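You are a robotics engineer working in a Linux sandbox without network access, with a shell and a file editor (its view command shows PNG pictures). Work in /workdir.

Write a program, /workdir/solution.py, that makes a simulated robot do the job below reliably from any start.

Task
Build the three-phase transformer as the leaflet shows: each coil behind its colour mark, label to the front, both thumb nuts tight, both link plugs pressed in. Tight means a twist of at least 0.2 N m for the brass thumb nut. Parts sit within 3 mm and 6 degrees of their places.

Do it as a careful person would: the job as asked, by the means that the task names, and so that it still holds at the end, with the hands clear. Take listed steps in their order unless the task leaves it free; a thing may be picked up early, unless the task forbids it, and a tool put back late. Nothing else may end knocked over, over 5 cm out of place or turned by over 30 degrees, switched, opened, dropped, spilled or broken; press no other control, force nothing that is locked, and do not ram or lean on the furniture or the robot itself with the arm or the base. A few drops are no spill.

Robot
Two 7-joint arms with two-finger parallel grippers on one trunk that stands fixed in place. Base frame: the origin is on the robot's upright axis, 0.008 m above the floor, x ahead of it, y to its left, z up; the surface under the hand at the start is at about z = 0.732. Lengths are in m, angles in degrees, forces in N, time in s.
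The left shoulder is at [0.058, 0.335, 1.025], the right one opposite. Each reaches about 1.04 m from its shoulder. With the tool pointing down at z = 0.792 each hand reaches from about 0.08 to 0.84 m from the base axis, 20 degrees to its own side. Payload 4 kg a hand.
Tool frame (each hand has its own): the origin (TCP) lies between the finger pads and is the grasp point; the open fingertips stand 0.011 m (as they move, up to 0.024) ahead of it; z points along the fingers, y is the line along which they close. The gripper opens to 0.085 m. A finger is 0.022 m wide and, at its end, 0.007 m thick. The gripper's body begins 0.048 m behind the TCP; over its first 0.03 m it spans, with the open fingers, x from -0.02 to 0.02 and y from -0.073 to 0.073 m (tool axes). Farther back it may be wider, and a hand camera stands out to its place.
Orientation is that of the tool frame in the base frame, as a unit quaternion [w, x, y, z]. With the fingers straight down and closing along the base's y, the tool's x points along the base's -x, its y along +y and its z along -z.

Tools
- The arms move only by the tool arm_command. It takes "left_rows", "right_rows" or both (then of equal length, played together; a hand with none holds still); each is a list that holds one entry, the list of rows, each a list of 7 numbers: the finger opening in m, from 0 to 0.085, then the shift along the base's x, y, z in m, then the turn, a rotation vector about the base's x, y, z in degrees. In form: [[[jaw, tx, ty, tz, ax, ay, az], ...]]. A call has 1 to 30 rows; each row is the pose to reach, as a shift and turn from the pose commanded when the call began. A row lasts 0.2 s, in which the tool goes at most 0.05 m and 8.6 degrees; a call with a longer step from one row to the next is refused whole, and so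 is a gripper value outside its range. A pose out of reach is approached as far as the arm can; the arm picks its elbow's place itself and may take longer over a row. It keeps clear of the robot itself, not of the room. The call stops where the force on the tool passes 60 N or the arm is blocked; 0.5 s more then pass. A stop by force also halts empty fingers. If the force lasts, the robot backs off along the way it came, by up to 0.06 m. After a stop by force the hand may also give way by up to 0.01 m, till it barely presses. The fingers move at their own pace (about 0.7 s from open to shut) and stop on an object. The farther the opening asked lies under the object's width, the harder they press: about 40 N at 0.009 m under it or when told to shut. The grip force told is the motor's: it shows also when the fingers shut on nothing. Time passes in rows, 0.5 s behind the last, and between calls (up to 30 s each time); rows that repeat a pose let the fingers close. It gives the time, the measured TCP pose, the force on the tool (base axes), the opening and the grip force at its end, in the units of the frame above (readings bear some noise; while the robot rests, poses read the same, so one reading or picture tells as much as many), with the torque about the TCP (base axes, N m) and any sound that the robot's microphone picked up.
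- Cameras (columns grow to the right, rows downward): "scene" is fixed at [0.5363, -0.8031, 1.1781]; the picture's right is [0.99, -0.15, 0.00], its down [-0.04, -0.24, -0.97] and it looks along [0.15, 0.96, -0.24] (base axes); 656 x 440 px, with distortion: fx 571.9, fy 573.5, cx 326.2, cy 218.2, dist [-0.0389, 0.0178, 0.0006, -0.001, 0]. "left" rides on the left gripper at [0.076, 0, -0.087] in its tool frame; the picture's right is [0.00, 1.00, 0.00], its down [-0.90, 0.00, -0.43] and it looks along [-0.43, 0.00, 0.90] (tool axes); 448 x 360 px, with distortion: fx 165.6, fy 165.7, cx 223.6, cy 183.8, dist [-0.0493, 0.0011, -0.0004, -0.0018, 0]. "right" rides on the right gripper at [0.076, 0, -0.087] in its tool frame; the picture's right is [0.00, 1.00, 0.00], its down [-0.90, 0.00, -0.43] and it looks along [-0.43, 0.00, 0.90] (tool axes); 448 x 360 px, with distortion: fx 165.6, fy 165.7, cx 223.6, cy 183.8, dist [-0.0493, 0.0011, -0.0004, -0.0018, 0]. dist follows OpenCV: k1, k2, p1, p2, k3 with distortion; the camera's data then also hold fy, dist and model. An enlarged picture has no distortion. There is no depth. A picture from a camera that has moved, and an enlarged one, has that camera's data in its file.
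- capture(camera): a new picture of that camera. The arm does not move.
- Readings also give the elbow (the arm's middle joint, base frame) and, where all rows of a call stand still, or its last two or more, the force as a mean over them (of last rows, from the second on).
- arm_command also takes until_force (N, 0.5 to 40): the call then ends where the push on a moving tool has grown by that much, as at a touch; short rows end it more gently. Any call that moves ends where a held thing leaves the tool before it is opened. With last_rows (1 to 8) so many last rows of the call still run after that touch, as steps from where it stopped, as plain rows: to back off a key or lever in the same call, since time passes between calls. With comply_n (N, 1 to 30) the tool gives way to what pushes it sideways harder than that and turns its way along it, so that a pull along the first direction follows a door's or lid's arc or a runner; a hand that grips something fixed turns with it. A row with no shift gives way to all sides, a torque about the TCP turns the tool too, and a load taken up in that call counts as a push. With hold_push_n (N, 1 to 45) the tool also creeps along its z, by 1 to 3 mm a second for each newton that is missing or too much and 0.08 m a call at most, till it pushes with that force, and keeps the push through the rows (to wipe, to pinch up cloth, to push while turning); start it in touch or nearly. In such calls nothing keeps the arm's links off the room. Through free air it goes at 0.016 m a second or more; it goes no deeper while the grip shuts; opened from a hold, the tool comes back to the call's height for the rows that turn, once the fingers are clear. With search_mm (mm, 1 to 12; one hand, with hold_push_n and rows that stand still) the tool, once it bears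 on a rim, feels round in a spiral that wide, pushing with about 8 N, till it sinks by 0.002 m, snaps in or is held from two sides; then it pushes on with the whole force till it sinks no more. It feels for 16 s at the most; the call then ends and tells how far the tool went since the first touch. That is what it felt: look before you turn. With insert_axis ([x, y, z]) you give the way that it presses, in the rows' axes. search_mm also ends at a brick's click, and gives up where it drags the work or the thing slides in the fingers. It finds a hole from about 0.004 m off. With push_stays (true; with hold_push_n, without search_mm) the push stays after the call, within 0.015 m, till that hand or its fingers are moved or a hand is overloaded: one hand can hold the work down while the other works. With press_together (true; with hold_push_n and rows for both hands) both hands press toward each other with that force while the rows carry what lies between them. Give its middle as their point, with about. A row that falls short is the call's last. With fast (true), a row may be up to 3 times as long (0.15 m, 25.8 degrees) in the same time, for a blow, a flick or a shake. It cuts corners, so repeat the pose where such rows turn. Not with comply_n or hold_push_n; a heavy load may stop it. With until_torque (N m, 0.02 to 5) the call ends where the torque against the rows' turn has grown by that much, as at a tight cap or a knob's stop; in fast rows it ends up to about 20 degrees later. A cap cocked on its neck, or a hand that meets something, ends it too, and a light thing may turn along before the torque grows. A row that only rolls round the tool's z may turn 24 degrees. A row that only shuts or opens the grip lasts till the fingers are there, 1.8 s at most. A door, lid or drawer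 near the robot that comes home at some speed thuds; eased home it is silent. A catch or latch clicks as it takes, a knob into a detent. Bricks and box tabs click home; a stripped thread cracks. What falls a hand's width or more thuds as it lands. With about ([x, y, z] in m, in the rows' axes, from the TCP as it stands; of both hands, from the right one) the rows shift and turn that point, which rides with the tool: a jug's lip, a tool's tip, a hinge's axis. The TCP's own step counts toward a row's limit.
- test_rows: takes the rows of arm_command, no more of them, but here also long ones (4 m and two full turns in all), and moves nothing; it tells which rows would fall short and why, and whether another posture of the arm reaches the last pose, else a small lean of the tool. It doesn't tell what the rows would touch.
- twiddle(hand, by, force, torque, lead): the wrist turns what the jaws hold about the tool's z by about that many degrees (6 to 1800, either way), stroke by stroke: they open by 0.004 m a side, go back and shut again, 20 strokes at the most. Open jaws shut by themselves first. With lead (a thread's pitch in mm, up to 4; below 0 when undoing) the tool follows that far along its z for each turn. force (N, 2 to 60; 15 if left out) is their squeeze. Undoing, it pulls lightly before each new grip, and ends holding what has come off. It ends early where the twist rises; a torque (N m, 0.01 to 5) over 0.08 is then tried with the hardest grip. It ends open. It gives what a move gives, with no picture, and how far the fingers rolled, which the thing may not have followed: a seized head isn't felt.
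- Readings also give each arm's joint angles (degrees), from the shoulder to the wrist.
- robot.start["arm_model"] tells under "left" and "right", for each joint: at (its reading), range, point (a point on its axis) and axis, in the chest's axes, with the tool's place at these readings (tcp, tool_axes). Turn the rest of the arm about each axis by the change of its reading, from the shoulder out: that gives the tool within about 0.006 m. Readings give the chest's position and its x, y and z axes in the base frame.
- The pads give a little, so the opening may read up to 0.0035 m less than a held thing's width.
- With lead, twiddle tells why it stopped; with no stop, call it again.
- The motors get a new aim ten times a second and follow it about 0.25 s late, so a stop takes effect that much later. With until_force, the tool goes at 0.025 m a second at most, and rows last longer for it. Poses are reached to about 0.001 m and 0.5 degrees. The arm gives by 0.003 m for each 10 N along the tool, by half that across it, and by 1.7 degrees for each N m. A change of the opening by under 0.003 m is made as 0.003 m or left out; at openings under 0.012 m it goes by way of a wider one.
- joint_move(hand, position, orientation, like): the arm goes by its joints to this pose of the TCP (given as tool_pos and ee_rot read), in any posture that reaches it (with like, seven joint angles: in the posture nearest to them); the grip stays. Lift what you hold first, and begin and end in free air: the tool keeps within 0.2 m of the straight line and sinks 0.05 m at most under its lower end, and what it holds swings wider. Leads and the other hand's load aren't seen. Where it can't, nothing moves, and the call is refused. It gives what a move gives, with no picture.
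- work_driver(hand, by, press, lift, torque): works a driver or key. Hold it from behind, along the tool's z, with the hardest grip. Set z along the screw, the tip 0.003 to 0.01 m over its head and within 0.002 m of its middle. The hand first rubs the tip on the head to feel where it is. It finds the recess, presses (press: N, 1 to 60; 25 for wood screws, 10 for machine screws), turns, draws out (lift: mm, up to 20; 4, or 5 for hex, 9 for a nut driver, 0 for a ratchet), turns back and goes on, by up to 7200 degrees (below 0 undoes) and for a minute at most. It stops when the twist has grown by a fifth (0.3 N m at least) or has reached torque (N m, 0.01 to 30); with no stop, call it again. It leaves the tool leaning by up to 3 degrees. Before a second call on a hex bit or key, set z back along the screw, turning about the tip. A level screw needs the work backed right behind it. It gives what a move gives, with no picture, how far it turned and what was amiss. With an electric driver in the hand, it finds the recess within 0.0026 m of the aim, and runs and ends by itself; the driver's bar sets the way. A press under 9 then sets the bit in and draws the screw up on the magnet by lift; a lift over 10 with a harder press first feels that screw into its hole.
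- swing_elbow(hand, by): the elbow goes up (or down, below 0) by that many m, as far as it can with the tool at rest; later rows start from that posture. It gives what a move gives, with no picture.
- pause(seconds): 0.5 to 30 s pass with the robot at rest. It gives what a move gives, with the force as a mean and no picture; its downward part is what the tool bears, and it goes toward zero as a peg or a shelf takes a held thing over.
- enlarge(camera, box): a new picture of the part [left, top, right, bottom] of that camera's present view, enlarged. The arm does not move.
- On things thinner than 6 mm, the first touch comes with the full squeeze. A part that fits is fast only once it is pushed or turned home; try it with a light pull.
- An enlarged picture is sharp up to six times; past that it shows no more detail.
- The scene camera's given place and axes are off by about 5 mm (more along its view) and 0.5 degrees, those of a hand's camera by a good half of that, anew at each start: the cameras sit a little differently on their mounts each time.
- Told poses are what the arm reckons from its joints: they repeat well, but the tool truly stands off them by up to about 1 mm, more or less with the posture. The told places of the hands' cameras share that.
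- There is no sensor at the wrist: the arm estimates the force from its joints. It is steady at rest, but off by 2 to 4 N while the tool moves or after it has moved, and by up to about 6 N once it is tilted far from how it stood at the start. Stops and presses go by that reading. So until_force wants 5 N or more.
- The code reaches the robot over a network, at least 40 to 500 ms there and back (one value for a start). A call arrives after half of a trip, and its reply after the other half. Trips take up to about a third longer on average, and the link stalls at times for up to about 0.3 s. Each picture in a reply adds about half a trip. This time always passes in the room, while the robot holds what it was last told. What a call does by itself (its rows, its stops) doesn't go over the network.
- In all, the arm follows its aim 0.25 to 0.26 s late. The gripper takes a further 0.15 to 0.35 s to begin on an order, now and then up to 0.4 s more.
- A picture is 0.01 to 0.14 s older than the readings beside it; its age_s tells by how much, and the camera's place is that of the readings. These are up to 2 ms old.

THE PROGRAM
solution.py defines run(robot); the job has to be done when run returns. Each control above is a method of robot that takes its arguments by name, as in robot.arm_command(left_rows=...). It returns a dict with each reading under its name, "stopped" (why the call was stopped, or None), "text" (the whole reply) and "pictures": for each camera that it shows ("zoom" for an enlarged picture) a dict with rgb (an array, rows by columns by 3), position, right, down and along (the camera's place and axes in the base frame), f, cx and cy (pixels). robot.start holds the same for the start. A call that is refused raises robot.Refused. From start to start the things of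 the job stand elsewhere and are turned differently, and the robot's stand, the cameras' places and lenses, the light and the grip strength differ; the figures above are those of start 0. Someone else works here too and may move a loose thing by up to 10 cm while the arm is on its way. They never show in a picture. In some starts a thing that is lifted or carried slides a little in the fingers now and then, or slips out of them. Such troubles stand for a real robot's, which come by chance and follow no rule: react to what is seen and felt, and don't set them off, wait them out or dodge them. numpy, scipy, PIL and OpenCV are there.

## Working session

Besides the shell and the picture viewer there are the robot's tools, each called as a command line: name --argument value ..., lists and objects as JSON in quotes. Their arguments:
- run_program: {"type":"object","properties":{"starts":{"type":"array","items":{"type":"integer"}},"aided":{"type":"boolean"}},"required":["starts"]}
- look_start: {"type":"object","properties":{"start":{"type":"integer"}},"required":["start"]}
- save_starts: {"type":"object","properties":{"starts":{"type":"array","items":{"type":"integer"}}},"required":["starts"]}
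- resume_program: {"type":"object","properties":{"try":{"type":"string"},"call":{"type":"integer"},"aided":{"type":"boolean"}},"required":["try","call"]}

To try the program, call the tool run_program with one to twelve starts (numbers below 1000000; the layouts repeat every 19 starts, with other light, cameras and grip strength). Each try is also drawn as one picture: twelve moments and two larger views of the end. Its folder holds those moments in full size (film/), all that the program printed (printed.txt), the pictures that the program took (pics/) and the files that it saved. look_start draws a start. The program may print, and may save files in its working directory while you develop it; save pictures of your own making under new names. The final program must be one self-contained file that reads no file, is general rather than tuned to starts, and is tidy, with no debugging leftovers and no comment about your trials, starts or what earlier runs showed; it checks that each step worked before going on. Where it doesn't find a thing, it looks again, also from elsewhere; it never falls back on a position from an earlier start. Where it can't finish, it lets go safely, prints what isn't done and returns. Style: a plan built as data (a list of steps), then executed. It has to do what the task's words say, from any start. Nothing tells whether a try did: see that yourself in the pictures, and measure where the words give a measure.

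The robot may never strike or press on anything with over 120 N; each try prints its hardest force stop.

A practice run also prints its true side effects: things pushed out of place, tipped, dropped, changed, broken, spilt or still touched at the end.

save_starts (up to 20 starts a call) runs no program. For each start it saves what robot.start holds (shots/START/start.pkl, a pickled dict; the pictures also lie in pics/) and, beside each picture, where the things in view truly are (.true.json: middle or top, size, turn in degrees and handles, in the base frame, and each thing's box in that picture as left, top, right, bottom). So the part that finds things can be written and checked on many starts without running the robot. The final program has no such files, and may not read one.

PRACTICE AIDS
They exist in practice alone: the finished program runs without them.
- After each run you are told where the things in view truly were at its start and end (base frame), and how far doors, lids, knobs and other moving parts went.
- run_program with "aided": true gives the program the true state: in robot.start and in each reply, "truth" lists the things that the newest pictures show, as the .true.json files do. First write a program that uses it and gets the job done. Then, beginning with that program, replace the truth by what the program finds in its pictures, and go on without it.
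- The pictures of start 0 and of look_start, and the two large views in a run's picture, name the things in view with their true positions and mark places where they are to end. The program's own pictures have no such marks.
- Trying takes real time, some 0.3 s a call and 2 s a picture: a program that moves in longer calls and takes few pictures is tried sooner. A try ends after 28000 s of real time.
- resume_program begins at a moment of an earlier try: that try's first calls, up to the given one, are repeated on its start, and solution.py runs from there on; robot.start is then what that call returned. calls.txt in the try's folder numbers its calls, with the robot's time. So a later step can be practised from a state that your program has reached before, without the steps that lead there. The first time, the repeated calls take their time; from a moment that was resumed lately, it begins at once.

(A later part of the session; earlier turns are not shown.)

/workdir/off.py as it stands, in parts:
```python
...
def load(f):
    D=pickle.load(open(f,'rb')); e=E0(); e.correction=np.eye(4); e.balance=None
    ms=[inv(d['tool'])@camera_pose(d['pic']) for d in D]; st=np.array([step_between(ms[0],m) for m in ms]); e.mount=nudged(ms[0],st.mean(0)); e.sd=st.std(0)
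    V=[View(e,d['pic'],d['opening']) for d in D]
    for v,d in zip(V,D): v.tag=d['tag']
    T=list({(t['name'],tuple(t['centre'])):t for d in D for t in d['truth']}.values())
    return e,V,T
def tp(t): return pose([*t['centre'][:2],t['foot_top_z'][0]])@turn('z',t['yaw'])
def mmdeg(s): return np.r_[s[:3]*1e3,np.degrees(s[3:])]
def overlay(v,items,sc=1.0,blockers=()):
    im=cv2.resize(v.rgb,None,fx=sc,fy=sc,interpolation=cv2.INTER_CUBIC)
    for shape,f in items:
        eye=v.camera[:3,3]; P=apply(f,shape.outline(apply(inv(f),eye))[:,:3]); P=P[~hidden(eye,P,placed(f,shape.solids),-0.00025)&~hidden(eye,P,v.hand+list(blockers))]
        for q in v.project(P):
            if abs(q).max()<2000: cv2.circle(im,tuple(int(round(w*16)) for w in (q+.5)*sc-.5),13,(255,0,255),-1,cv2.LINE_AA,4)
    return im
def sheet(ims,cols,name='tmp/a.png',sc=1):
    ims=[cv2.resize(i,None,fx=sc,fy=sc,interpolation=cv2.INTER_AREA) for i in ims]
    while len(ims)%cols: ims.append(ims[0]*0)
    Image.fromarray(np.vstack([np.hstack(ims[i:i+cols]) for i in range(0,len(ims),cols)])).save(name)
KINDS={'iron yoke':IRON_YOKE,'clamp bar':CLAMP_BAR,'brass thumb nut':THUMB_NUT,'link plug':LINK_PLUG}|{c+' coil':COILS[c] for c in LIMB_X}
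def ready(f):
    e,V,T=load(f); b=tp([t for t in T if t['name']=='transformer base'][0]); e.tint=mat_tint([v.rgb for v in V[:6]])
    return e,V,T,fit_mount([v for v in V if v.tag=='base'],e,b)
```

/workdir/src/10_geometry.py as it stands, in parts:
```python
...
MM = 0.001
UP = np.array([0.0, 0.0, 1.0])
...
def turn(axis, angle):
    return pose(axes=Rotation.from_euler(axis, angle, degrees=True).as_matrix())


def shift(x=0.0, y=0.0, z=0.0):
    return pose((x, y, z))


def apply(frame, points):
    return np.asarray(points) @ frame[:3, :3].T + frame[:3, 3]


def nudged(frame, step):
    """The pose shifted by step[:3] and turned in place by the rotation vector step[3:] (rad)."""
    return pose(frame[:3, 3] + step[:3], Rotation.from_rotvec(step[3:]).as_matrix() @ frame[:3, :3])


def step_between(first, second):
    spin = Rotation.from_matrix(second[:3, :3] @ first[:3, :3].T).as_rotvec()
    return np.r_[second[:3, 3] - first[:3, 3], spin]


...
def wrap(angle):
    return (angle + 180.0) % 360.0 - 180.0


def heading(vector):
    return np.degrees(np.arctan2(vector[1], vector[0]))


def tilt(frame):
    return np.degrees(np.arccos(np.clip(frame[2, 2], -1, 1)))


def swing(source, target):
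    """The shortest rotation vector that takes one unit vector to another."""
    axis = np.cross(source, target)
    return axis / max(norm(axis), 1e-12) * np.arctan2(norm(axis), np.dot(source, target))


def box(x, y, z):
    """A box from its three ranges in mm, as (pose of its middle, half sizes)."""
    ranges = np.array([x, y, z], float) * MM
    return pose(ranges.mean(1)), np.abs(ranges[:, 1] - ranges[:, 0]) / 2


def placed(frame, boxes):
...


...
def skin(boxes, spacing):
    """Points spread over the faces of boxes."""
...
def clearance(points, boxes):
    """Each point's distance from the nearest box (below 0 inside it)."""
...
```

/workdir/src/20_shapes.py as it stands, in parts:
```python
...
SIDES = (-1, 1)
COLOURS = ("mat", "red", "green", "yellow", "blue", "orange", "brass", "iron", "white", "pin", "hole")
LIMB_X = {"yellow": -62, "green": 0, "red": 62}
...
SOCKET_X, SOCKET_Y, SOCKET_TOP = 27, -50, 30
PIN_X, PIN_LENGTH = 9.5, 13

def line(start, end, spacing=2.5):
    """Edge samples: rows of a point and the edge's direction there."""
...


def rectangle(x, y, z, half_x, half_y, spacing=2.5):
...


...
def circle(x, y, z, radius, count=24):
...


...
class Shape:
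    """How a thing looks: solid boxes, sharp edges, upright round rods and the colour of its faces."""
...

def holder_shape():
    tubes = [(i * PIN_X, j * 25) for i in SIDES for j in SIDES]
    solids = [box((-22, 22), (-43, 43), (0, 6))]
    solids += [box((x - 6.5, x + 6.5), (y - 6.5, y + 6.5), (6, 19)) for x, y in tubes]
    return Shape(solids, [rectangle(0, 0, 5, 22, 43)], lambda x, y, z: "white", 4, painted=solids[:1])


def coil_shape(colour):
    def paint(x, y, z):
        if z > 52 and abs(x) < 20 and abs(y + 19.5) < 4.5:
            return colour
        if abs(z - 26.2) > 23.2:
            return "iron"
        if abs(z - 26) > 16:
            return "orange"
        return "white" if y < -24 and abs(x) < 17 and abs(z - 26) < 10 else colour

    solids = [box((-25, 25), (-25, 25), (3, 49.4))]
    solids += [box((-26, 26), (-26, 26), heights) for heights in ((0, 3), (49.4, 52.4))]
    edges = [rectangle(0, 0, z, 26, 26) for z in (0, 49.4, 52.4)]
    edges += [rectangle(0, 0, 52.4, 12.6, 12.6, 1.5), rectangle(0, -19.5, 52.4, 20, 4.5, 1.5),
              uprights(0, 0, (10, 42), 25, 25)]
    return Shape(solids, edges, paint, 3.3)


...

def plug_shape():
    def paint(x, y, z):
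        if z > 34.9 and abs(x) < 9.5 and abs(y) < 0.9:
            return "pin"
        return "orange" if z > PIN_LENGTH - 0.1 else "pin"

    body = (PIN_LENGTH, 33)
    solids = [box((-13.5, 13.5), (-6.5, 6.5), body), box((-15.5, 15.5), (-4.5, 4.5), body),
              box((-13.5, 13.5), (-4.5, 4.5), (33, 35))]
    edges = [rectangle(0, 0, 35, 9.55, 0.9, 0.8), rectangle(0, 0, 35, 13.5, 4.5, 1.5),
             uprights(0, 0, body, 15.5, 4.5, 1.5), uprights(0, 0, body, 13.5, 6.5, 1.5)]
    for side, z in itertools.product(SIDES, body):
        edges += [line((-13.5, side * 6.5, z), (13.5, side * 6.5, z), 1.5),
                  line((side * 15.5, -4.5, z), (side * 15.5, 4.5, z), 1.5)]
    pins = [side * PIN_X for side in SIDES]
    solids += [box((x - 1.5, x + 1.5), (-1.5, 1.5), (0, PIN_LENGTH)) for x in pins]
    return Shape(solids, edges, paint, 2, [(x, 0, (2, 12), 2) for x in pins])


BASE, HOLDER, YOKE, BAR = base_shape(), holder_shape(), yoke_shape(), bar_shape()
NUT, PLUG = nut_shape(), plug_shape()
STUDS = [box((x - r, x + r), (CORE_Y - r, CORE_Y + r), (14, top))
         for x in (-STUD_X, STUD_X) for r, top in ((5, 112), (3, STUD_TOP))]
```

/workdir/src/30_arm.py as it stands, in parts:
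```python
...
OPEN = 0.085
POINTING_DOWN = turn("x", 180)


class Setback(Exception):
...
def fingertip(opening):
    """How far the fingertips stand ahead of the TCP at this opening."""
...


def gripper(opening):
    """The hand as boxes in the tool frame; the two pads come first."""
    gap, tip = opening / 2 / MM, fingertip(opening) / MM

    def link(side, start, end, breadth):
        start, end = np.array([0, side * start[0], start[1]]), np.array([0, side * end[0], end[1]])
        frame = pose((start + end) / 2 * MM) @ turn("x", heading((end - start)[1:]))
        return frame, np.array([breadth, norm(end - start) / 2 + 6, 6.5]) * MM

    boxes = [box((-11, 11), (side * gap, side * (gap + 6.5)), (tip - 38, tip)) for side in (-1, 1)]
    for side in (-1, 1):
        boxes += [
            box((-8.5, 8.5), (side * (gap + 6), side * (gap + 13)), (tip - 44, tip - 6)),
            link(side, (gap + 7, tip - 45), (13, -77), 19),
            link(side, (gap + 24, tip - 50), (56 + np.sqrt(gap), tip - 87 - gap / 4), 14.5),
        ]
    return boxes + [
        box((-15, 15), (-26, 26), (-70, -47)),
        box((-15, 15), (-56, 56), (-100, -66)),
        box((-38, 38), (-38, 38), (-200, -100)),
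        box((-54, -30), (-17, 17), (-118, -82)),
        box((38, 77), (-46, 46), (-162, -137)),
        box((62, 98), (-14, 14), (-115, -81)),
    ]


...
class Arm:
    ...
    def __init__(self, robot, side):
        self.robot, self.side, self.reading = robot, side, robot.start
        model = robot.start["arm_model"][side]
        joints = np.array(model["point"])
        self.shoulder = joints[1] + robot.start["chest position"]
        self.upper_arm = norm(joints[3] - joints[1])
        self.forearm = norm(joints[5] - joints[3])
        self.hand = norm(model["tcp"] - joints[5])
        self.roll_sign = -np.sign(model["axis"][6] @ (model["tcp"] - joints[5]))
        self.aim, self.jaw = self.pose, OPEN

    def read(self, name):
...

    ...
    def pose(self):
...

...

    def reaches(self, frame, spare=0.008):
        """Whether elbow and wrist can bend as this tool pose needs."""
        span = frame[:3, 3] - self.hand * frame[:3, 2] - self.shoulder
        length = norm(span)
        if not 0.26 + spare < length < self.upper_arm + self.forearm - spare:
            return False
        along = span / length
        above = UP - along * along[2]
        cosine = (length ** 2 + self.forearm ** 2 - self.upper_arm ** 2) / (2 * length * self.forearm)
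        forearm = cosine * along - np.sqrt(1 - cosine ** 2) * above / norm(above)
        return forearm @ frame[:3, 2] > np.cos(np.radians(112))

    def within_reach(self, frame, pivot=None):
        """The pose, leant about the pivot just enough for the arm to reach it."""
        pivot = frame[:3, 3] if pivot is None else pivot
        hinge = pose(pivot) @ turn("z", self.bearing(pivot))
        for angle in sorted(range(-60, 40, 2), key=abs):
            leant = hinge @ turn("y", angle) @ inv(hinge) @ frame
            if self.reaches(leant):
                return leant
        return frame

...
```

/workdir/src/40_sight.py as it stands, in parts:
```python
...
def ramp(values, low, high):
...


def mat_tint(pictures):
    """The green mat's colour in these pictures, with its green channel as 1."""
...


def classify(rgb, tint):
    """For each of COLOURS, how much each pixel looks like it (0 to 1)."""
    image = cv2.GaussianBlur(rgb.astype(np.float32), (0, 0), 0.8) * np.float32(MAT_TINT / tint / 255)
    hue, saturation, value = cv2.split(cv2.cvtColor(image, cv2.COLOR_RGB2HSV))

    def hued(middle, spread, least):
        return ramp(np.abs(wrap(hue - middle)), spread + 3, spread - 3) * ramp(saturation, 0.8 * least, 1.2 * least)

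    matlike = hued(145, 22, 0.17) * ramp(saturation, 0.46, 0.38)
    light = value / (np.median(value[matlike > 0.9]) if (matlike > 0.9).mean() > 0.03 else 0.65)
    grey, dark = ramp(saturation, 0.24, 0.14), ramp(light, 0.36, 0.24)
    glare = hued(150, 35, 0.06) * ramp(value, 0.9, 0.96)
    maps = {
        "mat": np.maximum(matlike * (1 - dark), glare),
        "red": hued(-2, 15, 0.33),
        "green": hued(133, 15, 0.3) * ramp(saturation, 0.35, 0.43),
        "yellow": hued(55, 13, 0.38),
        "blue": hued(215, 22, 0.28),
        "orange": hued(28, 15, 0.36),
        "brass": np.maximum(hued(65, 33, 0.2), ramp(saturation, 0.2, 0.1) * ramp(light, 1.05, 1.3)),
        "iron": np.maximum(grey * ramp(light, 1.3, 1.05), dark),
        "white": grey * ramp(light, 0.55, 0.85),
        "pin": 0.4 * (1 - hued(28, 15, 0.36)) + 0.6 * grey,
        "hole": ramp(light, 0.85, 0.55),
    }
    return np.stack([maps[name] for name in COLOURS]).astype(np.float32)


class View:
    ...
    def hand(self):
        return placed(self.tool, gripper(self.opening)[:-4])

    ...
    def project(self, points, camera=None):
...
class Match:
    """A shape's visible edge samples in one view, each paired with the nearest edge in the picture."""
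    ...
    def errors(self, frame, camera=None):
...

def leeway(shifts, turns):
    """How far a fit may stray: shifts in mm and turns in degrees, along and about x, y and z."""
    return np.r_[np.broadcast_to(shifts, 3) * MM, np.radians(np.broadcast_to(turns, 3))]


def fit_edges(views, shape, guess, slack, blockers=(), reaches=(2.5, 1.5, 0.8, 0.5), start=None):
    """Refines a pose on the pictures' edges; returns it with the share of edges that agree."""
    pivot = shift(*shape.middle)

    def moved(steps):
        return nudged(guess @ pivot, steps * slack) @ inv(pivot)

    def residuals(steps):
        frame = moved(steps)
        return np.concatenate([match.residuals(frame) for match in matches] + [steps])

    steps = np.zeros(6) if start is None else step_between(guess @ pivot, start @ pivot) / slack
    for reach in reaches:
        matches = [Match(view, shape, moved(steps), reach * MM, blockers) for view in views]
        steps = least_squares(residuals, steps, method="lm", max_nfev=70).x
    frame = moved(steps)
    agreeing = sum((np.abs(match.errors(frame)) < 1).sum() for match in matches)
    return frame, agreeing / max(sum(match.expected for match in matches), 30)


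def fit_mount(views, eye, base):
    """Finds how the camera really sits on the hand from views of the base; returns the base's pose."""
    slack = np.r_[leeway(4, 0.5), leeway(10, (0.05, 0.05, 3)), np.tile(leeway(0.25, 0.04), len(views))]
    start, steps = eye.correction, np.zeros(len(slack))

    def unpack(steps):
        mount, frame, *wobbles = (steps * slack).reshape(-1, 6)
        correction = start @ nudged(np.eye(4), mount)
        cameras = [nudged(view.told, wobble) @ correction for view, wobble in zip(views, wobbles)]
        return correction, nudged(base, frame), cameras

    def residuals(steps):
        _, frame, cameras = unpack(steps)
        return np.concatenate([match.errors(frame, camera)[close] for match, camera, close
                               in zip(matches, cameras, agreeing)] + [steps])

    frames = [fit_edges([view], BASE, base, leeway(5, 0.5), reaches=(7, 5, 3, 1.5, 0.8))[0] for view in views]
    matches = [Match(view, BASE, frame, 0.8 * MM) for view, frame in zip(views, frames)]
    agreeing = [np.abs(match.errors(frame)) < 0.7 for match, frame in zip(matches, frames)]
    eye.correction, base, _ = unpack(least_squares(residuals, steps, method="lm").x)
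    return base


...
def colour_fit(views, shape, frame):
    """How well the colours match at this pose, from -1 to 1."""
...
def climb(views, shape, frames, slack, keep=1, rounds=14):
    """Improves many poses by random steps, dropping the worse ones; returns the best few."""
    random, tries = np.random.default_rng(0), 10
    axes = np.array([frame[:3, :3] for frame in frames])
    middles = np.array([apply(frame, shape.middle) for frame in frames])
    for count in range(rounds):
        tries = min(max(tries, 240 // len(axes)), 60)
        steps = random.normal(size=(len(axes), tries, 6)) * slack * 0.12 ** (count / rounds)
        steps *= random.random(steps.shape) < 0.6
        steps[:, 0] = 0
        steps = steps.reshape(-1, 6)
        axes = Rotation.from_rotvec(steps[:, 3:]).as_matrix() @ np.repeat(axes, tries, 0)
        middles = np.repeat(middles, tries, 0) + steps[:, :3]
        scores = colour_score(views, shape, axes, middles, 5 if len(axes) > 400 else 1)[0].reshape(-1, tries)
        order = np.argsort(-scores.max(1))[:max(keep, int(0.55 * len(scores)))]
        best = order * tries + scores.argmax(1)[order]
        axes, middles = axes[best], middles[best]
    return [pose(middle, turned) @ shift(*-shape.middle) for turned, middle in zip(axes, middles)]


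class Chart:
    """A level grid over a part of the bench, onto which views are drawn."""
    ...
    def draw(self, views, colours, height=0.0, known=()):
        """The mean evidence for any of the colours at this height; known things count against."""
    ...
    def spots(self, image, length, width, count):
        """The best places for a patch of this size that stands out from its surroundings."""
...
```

```bash
cd /workdir && python3 - <<'E'
import re
def sub(f,a,b):
    s=open(f).read(); assert s.count(a)==1,(f,a,s.count(a)); open(f,'w').write(s.replace(a,b))
def between(f,a,b,new):
    s=open(f).read(); i=s.index(a); j=s.index(b,i); open(f,'w').write(s[:i]+new+s[j:])
open('ed.py','w').write('''
def sub(f,a,b):
    f=__import__('glob').glob(f'src/{f}*')[0]; s=open(f).read(); assert s.count(a)==1,(f,a,s.count(a)); open(f,'w').write(s.replace(a,b))
def between(f,a,b,new):
    f=__import__('glob').glob(f'src/{f}*')[0]; s=open(f).read(); i=s.index(a); j=s.index(b,i) if b else len(s); open(f,'w').write(s[:i]+new+s[j:])
''')
f='src/20_shapes.py'
sub(f,'PIN_X, PIN_LENGTH = 9.5, 13','PIN_X, PIN_LENGTH, PLUG_HEIGHT = 9.5, 11, 35')
between(f,'def holder_shape','def coil_shape','''def holder_shape():
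    tubes = [(i * PIN_X, j * 25) for i in SIDES for j in SIDES]
    solids = [box((-22, 22), (-43, 43), (0, 8))]
    solids += [box((x - 6.5, x + 6.5), (y - 6.5, y + 6.5), (8, 20)) for x, y in tubes]
    edges = [rectangle(0, 0, 6.5, 22, 43), circle(0, 0, 8.3, 2.3, 12)]
    edges += [circle(x, y, 20, radius, 12) for x, y in tubes for radius in (3.45, 4.65)]
    return Shape(solids, edges, lambda x, y, z: "holder", 4, painted=solids[:1])


''')
sub(f,'"white", "pin", "hole")','"white", "pin", "hole",\n           "holder")')
between(f,'def plug_shape','BASE, HOLDER','''def plug_shape():
    def paint(x, y, z):
        if z > PLUG_HEIGHT - 0.1 and abs(x) < 9.5 and abs(y) < 0.9:
            return "pin"
        return "orange" if z > PIN_LENGTH - 0.1 else "pin"

    middle, half, bevel = np.array([0, 0, 23]), np.array([15.5, 6.5, 12]), 2
    pins = [side * PIN_X for side in SIDES]
    solids = [(pose(middle * MM), (half - bevel * (1 - axis)) * MM) for axis in np.eye(3)]
    solids += [box((x - 1.5, x + 1.5), (-1.5, 1.5), (0, PIN_LENGTH)) for x in pins]
    edges = [rectangle(0, 0, PLUG_HEIGHT + 0.2, 9.55, 0.9, 0.8)]
    for face, across, along in itertools.permutations(np.eye(3)):
        for i, j in itertools.product(SIDES, SIDES):
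            ends = [middle + i * face * half + (j * across + k * along) * (half - bevel) for k in SIDES]
            edges.append(line(*ends, spacing=1.5))
    return Shape(solids, edges, paint, 2, [(x, 0, (2, 10.5), 2) for x in pins])


''')
f='src/30_arm.py'
between(f,'    def reaches','    def within_reach','''    def reaches(self, frames, spare=0.008):
        """Whether elbow and wrist can bend as a tool pose, or each of many, needs."""
        span = frames[..., :3, 3] - self.length * frames[..., :3, 2] - self.shoulder
        length = norm(span, axis=-1, keepdims=True)
        along = span / length
        above = UP - along * along[..., 2:]
        above /= norm(above, axis=-1, keepdims=True)
        cosine = (length ** 2 + self.forearm ** 2 - self.upper_arm ** 2) / (2 * length * self.forearm)
        forearm = cosine * along - np.sqrt(np.maximum(1 - cosine ** 2, 0)) * above
        return ((length[..., 0] > 0.26 + spare) & (length[..., 0] < self.upper_arm + self.forearm - spare)
                & ((forearm * frames[..., :3, 2]).sum(-1) > np.cos(np.radians(112))))

''')
sub(f,'self.hand = norm','self.length = norm')
sub(f,'        box((-38, 38), (-38, 38), (-200, -100)),\n','        box((-38, 38), (-38, 38), (-140, -100)),\n        box((-46, 46), (-46, 46), (-340, -140)),\n')
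f='src/40_sight.py'
sub(f,'gripper(self.opening)[:-4]','gripper(self.opening)[:FINGER_BOXES]')
sub('src/30_arm.py','POINTING_DOWN = turn("x", 180)\n','POINTING_DOWN = turn("x", 180)\nPAD_BOXES, FINGER_BOXES = 4, 10\n')
between('src/30_arm.py','    boxes = [box((-11, 11)','    return boxes + [','''    boxes = [box((-11, 11), (side * gap, side * (gap + 6.5)), (tip - 38, tip)) for side in SIDES]
    boxes += [box((-8.5, 8.5), (side * (gap + 6), side * (gap + 13)), (tip - 44, tip - 6)) for side in SIDES]
    boxes += [link(side, (gap + 7, tip - 45), (13, -77), 19) for side in SIDES]
    boxes += [link(side, (gap + 24, tip - 50), (56 + np.sqrt(gap), tip - 87 - gap / 4), 14.5) for side in SIDES]
''')
sub('src/30_arm.py','the two pads come first.','the pads come first, then fingers and palm.')
sub(f,'''    }
    return np.stack''','''    }
    maps["holder"] = np.maximum(maps["white"], maps["orange"])
    return np.stack''')
between(f,'def fit_edges','def fit_mount','''def fit_edges(views, shape, guess, slack, blockers=(), reaches=(2.5, 1.5, 0.8, 0.5), start=None):
    """Refines a pose on the pictures' edges; returns it with the share of edges that agree."""
    pivot = shift(*shape.middle)

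    def moved(steps):
        return nudged(guess @ pivot, slack @ steps) @ inv(pivot)

    def residuals(steps):
        frame = moved(steps)
        return np.concatenate([match.residuals(frame) for match in matches] + [steps])

    steps = np.zeros(6) if start is None else inv(slack) @ step_between(guess @ pivot, start @ pivot)
    for reach in reaches:
        matches = [Match(view, shape, moved(steps), reach * MM, blockers) for view in views]
        steps = least_squares(residuals, steps, method="lm", max_nfev=70).x
    frame = moved(steps)
    agreeing = sum((np.abs(match.errors(frame)) < 1).sum() for match in matches)
    return frame, agreeing / max(sum(match.expected for match in matches), 30)


''')
between(f,'def leeway','def fit_edges','''def leeway(shifts, turns, frame=np.eye(4)):
    """How far a fit may stray: shifts in mm and turns in degrees, along and about the frame's axes."""
    sizes = np.r_[np.broadcast_to(shifts, 3) * MM, np.radians(np.broadcast_to(turns, 3))]
    return np.kron(np.eye(2), frame[:3, :3]) * sizes


''')
sub(f,'slack = np.r_[leeway(4, 0.5), leeway(10, (0.05, 0.05, 3)), np.tile(leeway(0.25, 0.04), len(views))]','slacks = [leeway(4, 0.5), leeway(10, (0.05, 0.05, 3))] + [leeway(0.25, 0.04)] * len(views)\n    slack = np.concatenate([np.diag(each) for each in slacks])')
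sub(f,'''        steps = random.normal(size=(len(axes), tries, 6)) * slack * 0.12 ** (count / rounds)''','''        steps = random.normal(size=(len(axes), tries, 6)) * 0.12 ** (count / rounds)''')
sub(f,'steps = steps.reshape(-1, 6)\n','steps = steps.reshape(-1, 6) @ slack.T\n')
E
cat > src/45_parts.py <<'E'
# ---------------------------------------------------------------------------
# The loose parts: how they can lie, how they can be held and how they are found
# ---------------------------------------------------------------------------

UPRIGHT, HALF_TURN, UPSIDE_DOWN = np.eye(4), turn("z", 180), turn("x", 180)
ON_FACE = [turn("x", 90), turn("x", -90)]
ON_END = [turn("y", 90), turn("y", -90)]
FINGER_GAP = 5 * MM


@dataclasses.dataclass
class Faces:
    """Two opposite faces that the pads can hold, in mm and degrees."""

    heading: float      # of the line from one face to the other
    width: float        # between them
    breadth: float
    heights: tuple


@dataclasses.dataclass(eq=False)
class Kind:
    """What all parts of one kind share."""

    name: str
    shape: Shape
    colours: tuple      # what gives it away from afar
    footprint: tuple    # length and width from above, in m
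    least_match: float  # the match of colours and edges that counts as seeing it
    rests: list         # the ways it can lie on the mat
    alike: list         # turns that leave it the same
    similar: list       # moves that leave its outline nearly the same
    faces: list

    @functools.cached_property
    def grasps(self):
        """All ways to hold it: the tool's poses in the part's frame, the widths and the flaws."""
        found = [grasp for faces in self.faces for grasp in grasps_on(self.shape, faces)]
        return [np.array(column) for column in zip(*found)]


def grasps_on(shape, faces):
    """Grasps on a pair of faces; a small or off-centre patch under the pads is a flaw."""
    width, (low, high) = faces.width * MM, faces.heights
    centre = shift(z=(low + high) / 2 * MM) @ turn("z", faces.heading - 90)
    x, z = np.meshgrid(np.arange(-10.5, 11), -np.arange(0.5, 36))
    pad = np.c_[x.ravel(), 0 * x.ravel(), z.ravel()] * MM
    surface, body = skin(shape.solids[:3], 8 * MM), gripper(width)[FINGER_BOXES - 2:]
    spacing = max(min(high - low, faces.breadth) / 7, 2)
    for pitch, bite, aside in itertools.product(np.arange(-180, 180, 7.5), range(-2, 6), (0, -5, 5)):
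        tips = turn("y", pitch) @ POINTING_DOWN @ shift(aside * MM, 0, bite * spacing * MM)
        points = apply(tips, pad) / MM
        patch = points[(np.abs(points[:, 0]) < faces.breadth / 2) & (np.abs(points[:, 2]) < (high - low) / 2)]
        if len(patch) < 55:
            continue
        flaw = 150 / len(patch) + norm(patch.mean(0)) / (1.5 * spacing + 3) + abs(aside) / 15
        for side in (UPRIGHT, HALF_TURN):
            hold = centre @ tips @ shift(z=-fingertip(width)) @ side
            if clearance(apply(inv(hold), surface), body).min() > 8 * MM:
                yield hold, width, flaw


def flipped(height):
    return shift(z=2 * height * MM) @ UPSIDE_DOWN


def coil_kind(colour):
    turns = [turn("z", angle) @ way for angle in range(0, 360, 90) for way in (UPRIGHT, flipped(26.2))]
    return Kind(f"{colour} coil", coil_shape(colour), (colour, "iron", "orange"), (0.052, 0.052), 1.05,
                [UPRIGHT, UPSIDE_DOWN] + ON_FACE + ON_END, [UPRIGHT], turns[1:],
                [Faces(way, 52, 48, (0, 52)) for way in (0, 90)])


COILS = {colour: coil_kind(colour) for colour in LIMB_X}
IRON_YOKE = Kind("iron yoke", YOKE, ("iron",), (0.148, 0.024), 1.2, [UPRIGHT],
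                 [UPRIGHT, HALF_TURN], [], [Faces(90, 24, 148, (1, 23))])
CLAMP_BAR = Kind("clamp bar", BAR, ("blue",), (0.21, 0.028), 1.0, [UPRIGHT, UPSIDE_DOWN] + ON_FACE,
                 [UPRIGHT, HALF_TURN], [flipped(7.5)], [Faces(90, 33, 148, (0, 15))])
THUMB_NUT = Kind("thumb nut", NUT, ("brass",), (0.024, 0.024), 0.9, [UPRIGHT, UPSIDE_DOWN] + ON_FACE,
                 [turn("z", way) for way in range(0, 360, 30)], [flipped(10.9)],
                 [Faces(way, 26, 12, (5.4, 16.4)) for way in range(0, 180, 30)])
LINK_PLUG = Kind("link plug", PLUG, ("orange",), (0.018, 0.018), 1.25, ON_FACE + ON_END + [UPSIDE_DOWN],
                 [UPRIGHT, HALF_TURN], [flipped(23)], [Faces(0, 31, 11, (12, 34)), Faces(90, 13, 28, (12, 34))])
PLUG_HOLDER = Kind("plug holder", HOLDER, ("holder",), (0.088, 0.042), 0.9, [UPRIGHT], [UPRIGHT], [], [])


def resting(shape, spot, way):
    """The shape's pose when it lies this way with its middle over the spot."""
    frame = way @ shift(*-shape.middle)
    return spot @ shift(z=-apply(frame, shape.corners)[:, 2].min()) @ frame


def levelled(shape, frame, level):
    """The pose with its most upright axis made quite upright, and on the mat if it nearly is."""
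    axis = max((side * frame[:3, k] for k in range(3) for side in SIDES), key=lambda axis: axis[2])
    frame = nudged(frame @ shift(*shape.middle), np.r_[0, 0, 0, swing(axis, UP)]) @ shift(*-shape.middle)
    gap = apply(frame, shape.corners)[:, 2].min() - level
    return shift(z=-gap) @ frame if gap < 4.5 * MM else frame


def refine(views, shape, guess, slack, blockers, start=None):
    """An edge fit, with the sum of its colour match and its edge match."""
    frame, edges = fit_edges(views, shape, guess, slack, blockers, start=start)
    return frame, edges + colour_fit(views, shape, frame)


def best_fit(fits):
    return max(fits, key=lambda fit: fit[1])


def recognise(views, kind, spot, level, blockers):
    """The best pose of a part near the spot, and how well it matches."""
    shape, slender = kind.shape, kind.footprint[0] > 2 * kind.footprint[1]
    guesses = [resting(shape, spot, turn("z", yaw) @ way)
               for way in kind.rests + [turn("z", 10)] for yaw in range(0, 360, 180 if slender else 20)]
    slack = leeway(4, (1, 1, 3)) if slender else leeway(np.array([1, 1, 0.7]) * (3 + 80 * shape.radius), 9)
    free = leeway(3, 4)
    fit = best_fit(refine(views, shape, guess, free, blockers) for guess in climb(views, shape, guesses, slack, 5))
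    fit = best_fit([fit] + [refine(views, shape, fit[0] @ move, free, blockers) for move in kind.similar])
    flat = refine(views, shape, levelled(shape, fit[0], level), leeway((3, 3, 0.3), (0.02, 0.02, 4)), blockers)
    return flat if flat[1] > fit[1] - 0.07 else fit


def candidates(views, chart, kind, known, levels=(0.0,), count=4):
    """Spots where a part of this kind may lie, the likeliest first."""
    found = []
    for level in levels:
        height = level + 1.3 * kind.shape.middle[2]
        image = chart.draw(views, kind.colours, height, known)
        if len(kind.colours) > 2:
            own = np.maximum(chart.draw(views, kind.colours[:1], height, known) + 0.8, 0)
            image = (image + 1) * ramp(cv2.blur(own, (45, 45)), 0, 0.025) - 1
        found += [(merit, shift(z=level) @ spot) for merit, spot in chart.spots(image, *kind.footprint, count)]
    return [spot for _, spot in sorted(found, key=lambda item: -item[0])]


def recognise_base(views, chart):
    """The base's pose from its yellow and red marks, or None."""
    marks = [[spot[:3, 3] for _, spot in chart.spots(chart.draw(views, [colour], 14 * MM), 0.041, 0.02, 8)]
             for colour in ("yellow", "red")]
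    guesses = [pose((left + right) / 2) @ turn("z", heading(right - left)) @ shift(y=18 * MM)
               for left, right in itertools.product(*marks) if abs(norm(right - left) - 0.124) < 0.025]
    if not guesses:
        return None
    guess = climb(views, BASE, guesses, leeway(6, (0, 0, 3)))[0]
    frame, edges = fit_edges(views, BASE, guess, leeway(4, (0.01, 0.01, 2)), reaches=(4, 3))
    return frame if edges > 0.15 else None
E
cat > t2.py <<'E'
from off import *
import sys
ims=[]
for n,f in enumerate(sorted(glob.glob('runs/00*/data.pkl'))):
    e,V,T=load(f); e.tint=mat_tint([v.rgb for v in V[:6]]); t0=time.time()
    b=recognise_base(V[:6],Chart(shift(z=0.74),(0.2,1.05),(-0.4,0.9))); B=fit_mount([v for v in V if v.tag=='base'],e,b)
    known=placed(B,BASE.solids+STUDS); print(f,mmdeg(step_between(b,B)),fit_edges(V[:6],BASE,b,leeway(4,.01),reaches=(4,3))[1],time.time()-t0)
    ch=Chart(B,(-0.56,0.33),(-0.34,0.3)); out=''
    for s in candidates(V[:6],ch,PLUG_HOLDER,known): print('  holder',apply(inv(B),s[:3,3])*1e3,end='')
    s=candidates(V[:6],ch,PLUG_HOLDER,known)[0]; vs=sorted([v for v in V if v.tag=='link plug'],key=lambda v:norm(v.project(s[:3,3])-v.size/2))[:2]
    F,q=recognise(vs,PLUG_HOLDER,s,B[2,3],known); print(mmdeg(step_between(np.eye(4),inv(B)@F)),q); ims.append(overlay(vs[0],[(HOLDER,F)]))
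    for t in T:
        if t['name'] not in KINDS: continue
        k=KINDS[t['name']]; t0=time.time()
        vs=sorted([v for v in V if v.tag==t['name']],key=lambda v:norm(v.project(np.array(t['centre']))-v.size/2))[:2]
        r=k.shape.radius+0.03
        c=candidates(vs,Chart(pose([*t['centre'][:2],B[2,3]]),(-r,r),(-r,r)),k,known)
        s=min(c,key=lambda s:norm(s[:2,3]-t['centre'][:2]))
        F,q=recognise(vs,k,s,B[2,3],known)
        out+=f" | {t['name'][:5]} {norm(apply(F,k.shape.middle)-t['centre'])*1e3:.1f} y{wrap(heading(F[:3,0])-t['yaw']):.0f} t{tilt(F)-t['tilt']:.0f} {colour_fit(vs,k.shape,F):.2f} {q:.2f}"
        if t['tilt']>0: ims.append(overlay(vs[0],[(k.shape,F)]))
    print('  ',out,round(time.time()-t0,1))
sheet(ims,4,sc=0.9)
for k in KINDS.values(): t0=time.time(); print(k.name,len(k.grasps[0]),k.grasps[2].min(),time.time()-t0)
E
python3 t2.py
```

```text
runs/007_start15/data.pkl [ 0.29  0.62  0.99  0.01 -0.    0.03] 0.8555472822040209 1.752042531967163
  holder [184. -24.   0.]  holder [172. 270.   0.]  holder [ 14. 270.   0.]  holder [110. 270.   0.][166.61 -49.22  -4.61  -4.31   5.08  95.87] 0.4534579964761202
    | yello 0.4 y-0 t0 0.71 1.66 | green 1.0 y0 t0 0.62 1.55 | red c 1.0 y0 t0 0.49 1.42 | iron  0.8 y-180 t0 0.82 1.77 | clamp 0.7 y-0 t0 0.86 1.84 | brass 0.5 y-89 t0 0.54 1.12 | link  1.9 y-180 t0 0.94 1.77 | brass 0.4 y127 t0 0.20 0.93 | link  1.1 y-1 t0 0.78 1.73 0.6
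runs/008_start10/data.pkl [ 1.87  0.23 -3.53  0.1  -0.01  0.25] 0.6338921613049389 1.7459962368011475
  holder [  2. 258.   0.]  holder [184.   2.   0.]  holder [-118.  256.    0.]  holder [-554.   98.    0.][  2.02 258.     0.06  -0.15  -0.03 174.  ] 0.0
    | yello 5.8 y1 t0 0.67 1.36 | green 6.3 y1 t0 0.64 1.28 | red c 5.6 y0 t0 0.53 1.22 | iron  8.2 y-179 t1 0.73 1.67 | clamp 5.7 y0 t0 0.87 1.58 | brass 6.8 y-35 t2 0.91 1.44 | link  9.4 y-180 t4 0.78 1.47 | brass 6.7 y-22 t2 0.89 1.46 | link  6.1 y-0 t1 0.87 1.52 0.6
runs/009_start0/data.pkl [-0.04  0.94 -0.85  0.12  0.08  0.13] 0.6636807817589576 1.7857391834259033
  holder [-204.  264.    0.]  holder [186. -26.  -0.]  holder [-138.  268.   -0.]  holder [-28. 266.   0.][-203.98  264.01   -0.22    0.05   -0.13    6.  ] 0.0
    | yello 5.4 y-0 t0 0.66 1.44 | green 5.3 y-1 t0 0.56 1.41 | red c 4.7 y-0 t0 0.49 1.37 | iron  4.8 y-1 t0 0.73 1.58 | clamp 4.8 y180 t0 0.97 1.76 | brass 5.6 y-54 t0 0.93 1.43 | link  5.5 y179 t4 0.93 1.62 | brass 5.3 y96 t0 0.98 1.50 | link  29.3 y-106 t90 0.67 0.89 0.7
runs/009_start11/data.pkl [-0.63  0.48 -4.5   0.13  0.04  0.31] 0.7534301856335754 1.5940632820129395
  holder [186. -26.   0.]  holder [-208.  290.    0.]  holder [162. 252.   0.]  holder [ 10. 260.   0.][182.03 -45.55 -15.49  -5.82  -0.86  90.25] 0.26485618917565595
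    | yello 1.7 y0 t0 0.61 1.56 | green 1.4 y0 t0 0.62 1.56 | red c 0.8 y-0 t0 0.48 1.41 | iron  1.7 y1 t0 0.88 1.60 | clamp 1.8 y1 t0 0.99 1.99 | brass 1.8 y-21 t0 0.97 1.57 | link  1.6 y0 t-0 0.94 1.71 | brass 1.8 y179 t0 0.89 1.47 | link  6.9 y-138 t90 0.64 1.15 0.6
runs/009_start18/data.pkl [-0.73  1.93  3.42  0.   -0.12  0.25] 0.7175141242937854 1.6567800045013428
  holder [184. -48.   0.]  holder [154. 264.   0.]  holder [ 92. 264.   0.]  holder [  4. 266.  -0.][194.33 -32.24   0.03  -0.06   0.15 128.85] 0.5349070372335579
    | yello 0.7 y-0 t0 0.60 1.57 | green 0.7 y-0 t0 0.54 1.47 | red c 0.2 y-0 t0 0.47 1.43 | iron  0.3 y0 t0 0.99 1.95 | clamp 0.8 y-180 t0 0.92 1.89 | brass 2.0 y69 t6 0.88 1.50 | link  0.5 y0 t-0 0.97 1.75 | brass 1.0 y-22 t0 0.89 1.42 | link  0.7 y-0 t0 0.81 1.75 0.6
runs/009_start5/data.pkl [-1.41  0.61 -4.69  0.09 -0.15 -0.54] 0.5688375927452597 1.7346429824829102
  holder [184.   2.   0.]  holder [-146.  280.    0.]  holder [-554.  238.    0.]  holder [220. 240.   0.][173.51 -25.57   0.31  -0.19   0.09 115.42] 0.43722437308468953
    | yello 3.0 y-1 t0 0.66 1.37 | green 2.6 y-1 t0 0.49 1.20 | red c 3.7 y-1 t0 0.49 1.14 | iron  3.3 y-1 t0 0.70 1.63 | clamp 3.4 y-0 t0 0.99 1.83 | brass 3.0 y43 t0 0.96 1.50 | link  7.2 y84 t90 0.62 1.05 | brass 2.9 y16 t0 0.96 1.41 | link  4.6 y179 t0 0.94 1.67 0.5
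iron yoke 1528 0.2921703285986391 0.5275747776031494
clamp bar 1508 0.4458935766525536 0.8566842079162598
thumb nut 10368 1.1194029850746268 1.6091301441192627
link plug 4432 0.2584015706938064 0.8321459293365479
yellow coil 3704 0.38294232649070575 1.6357171535491943
green coil 3704 0.38294232649070575 1.628232717514038
red coil 3704 0.38294232649070575 1.6333224773406982
```

View /workdir/tmp/a.png

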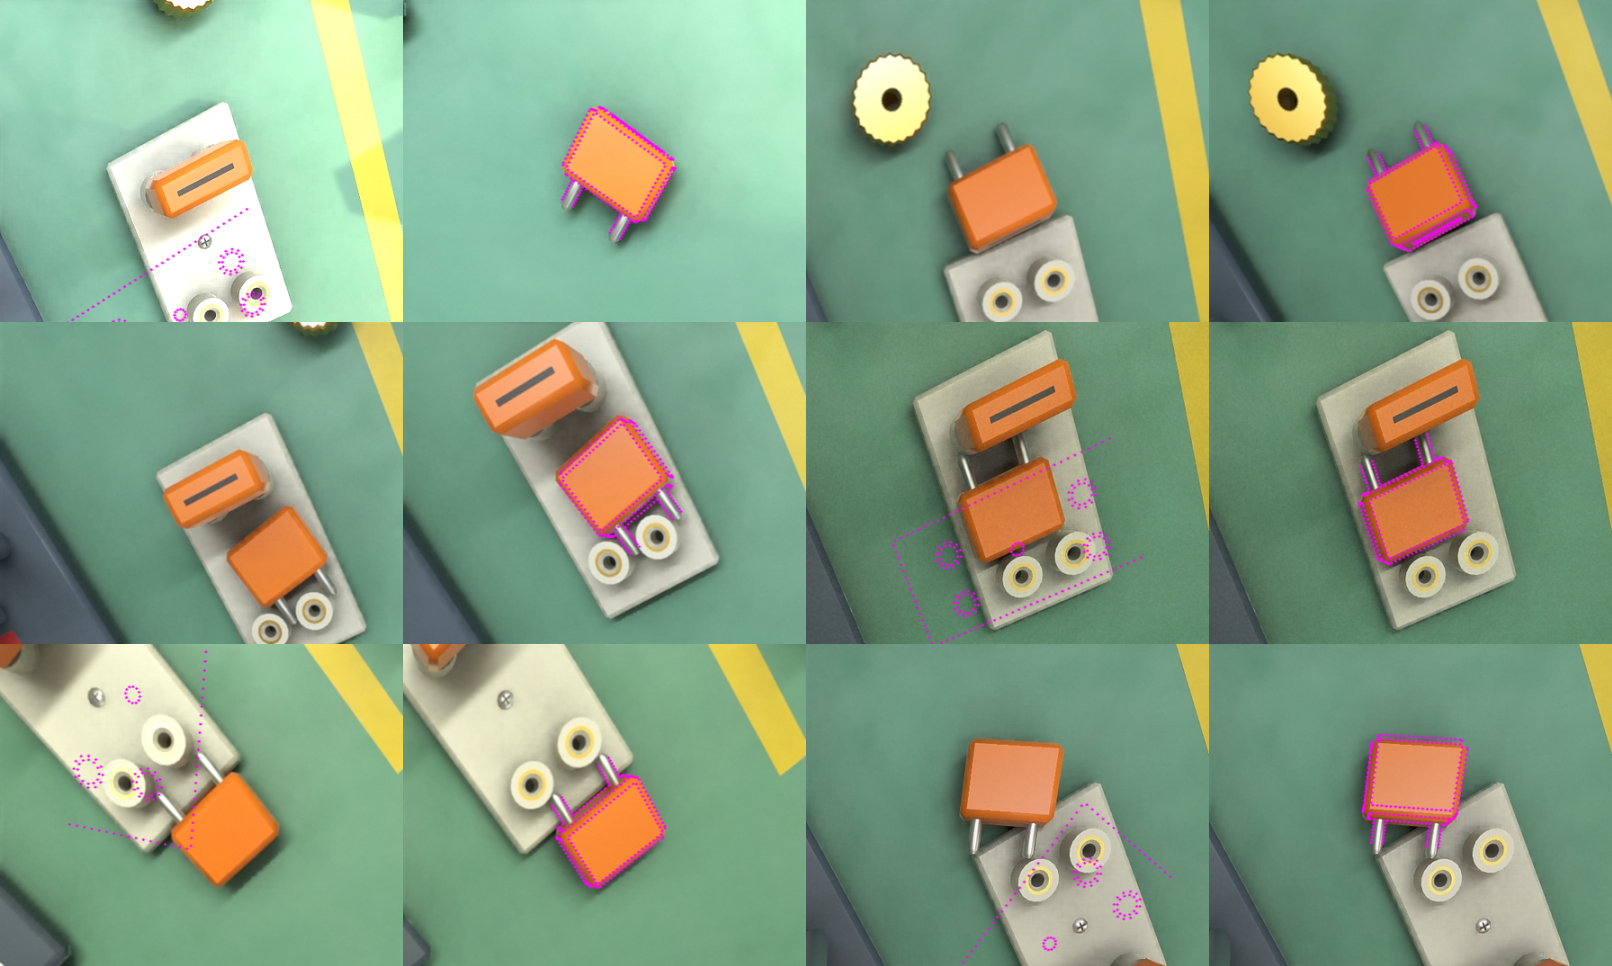

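```bash
cd /workdir && cat > t3.py <<'E'
from off import *
ims=[]
for n,f in enumerate(sorted(glob.glob('runs/00*/data.pkl'))):
    e,V,T,B0=ready(f); c0=e.correction; e.correction=np.eye(4); tb=tp([t for t in T if t['name']=='transformer base'][0])
    b=recognise_base(V[:6],Chart(shift(z=0.74),(0.2,1.05),(-0.4,0.9))); vs=[v for v in V if v.tag=='base']
    print(f,'survey err',mmdeg(step_between(tb,b)))
    for g in (tb,b): print('  ',[round(fit_edges([view], BASE, g, leeway(5, 0.5), reaches=(7, 5, 3, 1.5, 0.8))[1],2) for view in vs])
    B=fit_mount(vs,e,b)
    print('  B0',mmdeg(step_between(tb,B0)),mmdeg(step_between(np.eye(4),c0))); print('  B ',mmdeg(step_between(tb,B)),mmdeg(step_between(np.eye(4),e.correction)))
E
python3 t3.py
```

```text
runs/007_start15/data.pkl survey err [-0.47 -0.47 -1.12  0.    0.   -0.46]
   [np.float64(0.98), np.float64(0.96), np.float64(0.98), np.float64(0.97), np.float64(0.97), np.float64(1.0)]
   [np.float64(0.98), np.float64(0.97), np.float64(0.98), np.float64(0.97), np.float64(0.97), np.float64(1.0)]
  B0 [-0.18  0.14 -0.15  0.01 -0.   -0.43] [-1.44 -0.33 -2.73 -0.04  0.22 -0.16]
  B  [-0.18  0.14 -0.14  0.01 -0.   -0.43] [-1.44 -0.33 -2.75 -0.04  0.22 -0.17]
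runs/008_start10/data.pkl survey err [-3.41  3.07  0.53 -0.   -0.    0.35]
   [np.float64(0.81), np.float64(0.82), np.float64(0.82), np.float64(0.57), np.float64(0.85), np.float64(0.87)]
   [np.float64(0.36), np.float64(0.82), np.float64(0.63), np.float64(0.39), np.float64(0.37), np.float64(0.87)]
  B0 [ 0.22  0.14  1.64  0.06 -0.21  0.02] [ 2.   -2.98 -3.28  0.19 -0.24 -0.  ]
  B  [-1.54  3.3  -3.    0.1  -0.01  0.6 ] [ 0.45 -3.5   3.56 -0.17 -0.04 -0.59]
runs/009_start0/data.pkl survey err [-0.21 -5.68  1.7   0.    0.   -0.1 ]
   [np.float64(0.9), np.float64(0.84), np.float64(0.55), np.float64(0.94), np.float64(0.6), np.float64(0.92)]
   [np.float64(0.3), np.float64(0.84), np.float64(0.45), np.float64(0.38), np.float64(0.29), np.float64(0.92)]
  B0 [ 0.47  0.45 -0.45  0.18 -0.12 -0.17] [-3.55 -0.6   3.11  0.23 -0.46  0.4 ]
  B  [-0.25 -4.74  0.85  0.12  0.08  0.03] [-0.2  -0.48  1.31  0.12 -0.18  0.2 ]
runs/009_start11/data.pkl survey err [ 0.23  0.32  4.21 -0.   -0.   -0.27]
   [np.float64(0.98), np.float64(0.96), np.float64(0.97), np.float64(0.96), np.float64(0.95), np.float64(0.97)]
   [np.float64(0.98), np.float64(0.96), np.float64(0.97), np.float64(0.96), np.float64(0.95), np.float64(0.97)]
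  B0 [-0.41  0.81 -0.31  0.13  0.04  0.04] [ 0.93 -0.81  4.18  0.09 -0.04 -0.49]
  B  [-0.41  0.81 -0.3   0.13  0.04  0.04] [ 0.93 -0.79  4.17  0.09 -0.04 -0.49]
runs/009_start18/data.pkl survey err [ 0.74 -1.56 -3.46 -0.   -0.   -0.39]
   [np.float64(0.83), np.float64(0.83), np.float64(0.83), np.float64(0.9), np.float64(0.83), np.float64(0.85)]
   [np.float64(0.83), np.float64(0.83), np.float64(0.83), np.float64(0.91), np.float64(0.83), np.float64(0.85)]
  B0 [ 0.    0.37 -0.01 -0.   -0.13 -0.14] [-2.05  1.11 -2.36 -0.1   0.02  0.  ]
  B  [ 0.01  0.37 -0.03  0.   -0.13 -0.14] [-2.05  1.1  -2.35 -0.1   0.02 -0.  ]
runs/009_start5/data.pkl survey err [ 2.79 -0.2   1.92 -0.    0.   -0.21]
   [np.float64(0.99), np.float64(0.94), np.float64(0.98), np.float64(0.98), np.float64(0.95), np.float64(0.98)]
   [np.float64(0.99), np.float64(0.94), np.float64(0.98), np.float64(0.47), np.float64(0.64), np.float64(0.98)]
  B0 [-0.51  0.53  0.28  0.04 -0.01 -0.24] [-0.82  1.06  3.59 -0.1   0.04  0.12]
  B  [ 1.37  0.41 -2.77  0.09 -0.15 -0.75] [-0.12 -0.51  5.85  0.1  -0.16  0.63]
```

```bash
cd /workdir && python3 - <<'E'
from ed import *
sub('40','''    frames = [fit_edges([view], BASE, base, leeway(5, 0.5), reaches=(7, 5, 3, 1.5, 0.8))[0] for view in views]
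''','''    def seen_in(view):
        guesses = [climb([view], BASE, [shift(z=rise * MM) @ base], leeway((5, 5, 0), 0))[0] for rise in (-7, 0, 7)]
        return best_fit(fit_edges([view], BASE, guess, leeway(5, 0.5), reaches=(4, 3, 1.5, 0.8))
                        for guess in guesses + [base])[0]

    frames = [seen_in(view) for view in views]
''')
sub('45','''def best_fit(fits):
    return max(fits, key=lambda fit: fit[1])


''','')
sub('40','def fit_mount','''def best_fit(fits):
    return max(fits, key=lambda fit: fit[1])


def fit_mount''')
sub('20','''(i * PIN_X, j * 25) for i in SIDES for j in SIDES]
    solids = [box((-22, 22), (-43, 43), (0, 8))]''','''(i * HOLDER_X, j * PIN_X) for i in SIDES for j in SIDES]
    solids = [box((-43, 43), (-22, 22), (0, 8))]''')
sub('20','rectangle(0, 0, 6.5, 22, 43)','rectangle(0, 0, 6.5, 43, 22)')
sub('20','(8, 20)) for x, y in tubes]','(8, HOLDER_TOP)) for x, y in tubes]')
sub('20','circle(x, y, 20, radius, 12)','circle(x, y, HOLDER_TOP, radius, 12)')
sub('20','PLUG_HEIGHT = 9.5, 11, 35\n','PLUG_HEIGHT = 9.5, 11, 35\nHOLDER_X, HOLDER_TOP = 25, 20\n')
s=open('t2.py').read().replace("s=candidates(V[:6],ch,PLUG_HOLDER,known)[0];","s=min(candidates(V[:6],ch,PLUG_HOLDER,known),key=lambda s:norm(s[:3,3]-B[:3,3]));"); open('t2.py','w').write(s)
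E
python3 t3.py | grep ' B'; python3 t2.py | grep holder
```

```text
  B0 [-0.18  0.14 -0.14  0.01 -0.01 -0.43] [-1.45 -0.32 -2.74 -0.04  0.23 -0.17]
  B  [-0.18  0.14 -0.14  0.01 -0.   -0.43] [-1.44 -0.33 -2.75 -0.04  0.22 -0.16]
  B0 [ 0.61  0.08  0.52  0.03 -0.14  0.26] [ 1.66 -3.94 -2.73  0.11 -0.16 -0.09]
  B  [ 0.61  0.08  0.51  0.03 -0.14  0.26] [ 1.66 -3.94 -2.74  0.11 -0.16 -0.08]
  B0 [-0.3   0.15  0.72  0.03 -0.06  0.15] [-4.52 -0.64  2.2   0.09 -0.2  -0.1 ]
  B  [-0.3   0.15  0.74  0.03 -0.06  0.15] [-4.52 -0.63  2.18  0.09 -0.2  -0.1 ]
  B0 [-0.41  0.81 -0.31  0.12  0.04  0.05] [ 0.92 -0.8   4.18  0.09 -0.03 -0.5 ]
  B  [-0.41  0.81 -0.3   0.13  0.04  0.05] [ 0.92 -0.8   4.17  0.09 -0.04 -0.49]
  B0 [ 0.    0.37 -0.03 -0.   -0.13 -0.14] [-2.05  1.09 -2.34 -0.1   0.02 -0.  ]
  B  [ 0.01  0.37 -0.03  0.   -0.13 -0.14] [-2.05  1.11 -2.34 -0.1   0.02 -0.  ]
  B0 [-0.51  0.53  0.28  0.04 -0.01 -0.24] [-0.81  1.06  3.58 -0.1   0.04  0.12]
  B  [-0.51  0.53  0.29  0.04 -0.01 -0.24] [-0.82  1.06  3.58 -0.1   0.04  0.12]
  holder [184. -24.   0.]  holder [172. 270.   0.]  holder [ 14. 270.   0.]  holder [110. 270.   0.][187.17 -25.51   0.02  -0.01  -0.    90.02] 1.0679812202714893
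  holder [184.   2.   0.]  holder [  2. 262.   0.]  holder [-118.  260.    0.]  holder [-556.  100.    0.][187.48  -0.29   0.23  -0.16   0.05  89.58] 0.6366586557884313
  holder [-204.  262.    0.]  holder [186. -26.   0.]  holder [-138.  266.    0.]  holder [-30. 264.   0.][184.58 -26.06  -3.99   2.2    3.06  89.92] 1.1446202631980653
  holder [186. -26.   0.]  holder [-208.  290.    0.]  holder [162. 252.   0.]  holder [ 10. 260.   0.][185.74 -27.1   -9.95  -1.75   0.35  89.96] 1.1984482583759717
  holder [184. -48.   0.]  holder [154. 264.   0.]  holder [ 92. 264.   0.]  holder [  4. 266.  -0.][185.97 -45.92   0.15  -0.11  -0.08 -80.28] 0.8007388028605231
  holder [182.   4.   0.]  holder [-144.  282.    0.]  holder [-552.  242.    0.]  holder [218. 238.   0.][184.32  -5.3   -4.53   2.61  -4.17 -81.43] 0.8740032857278323
```

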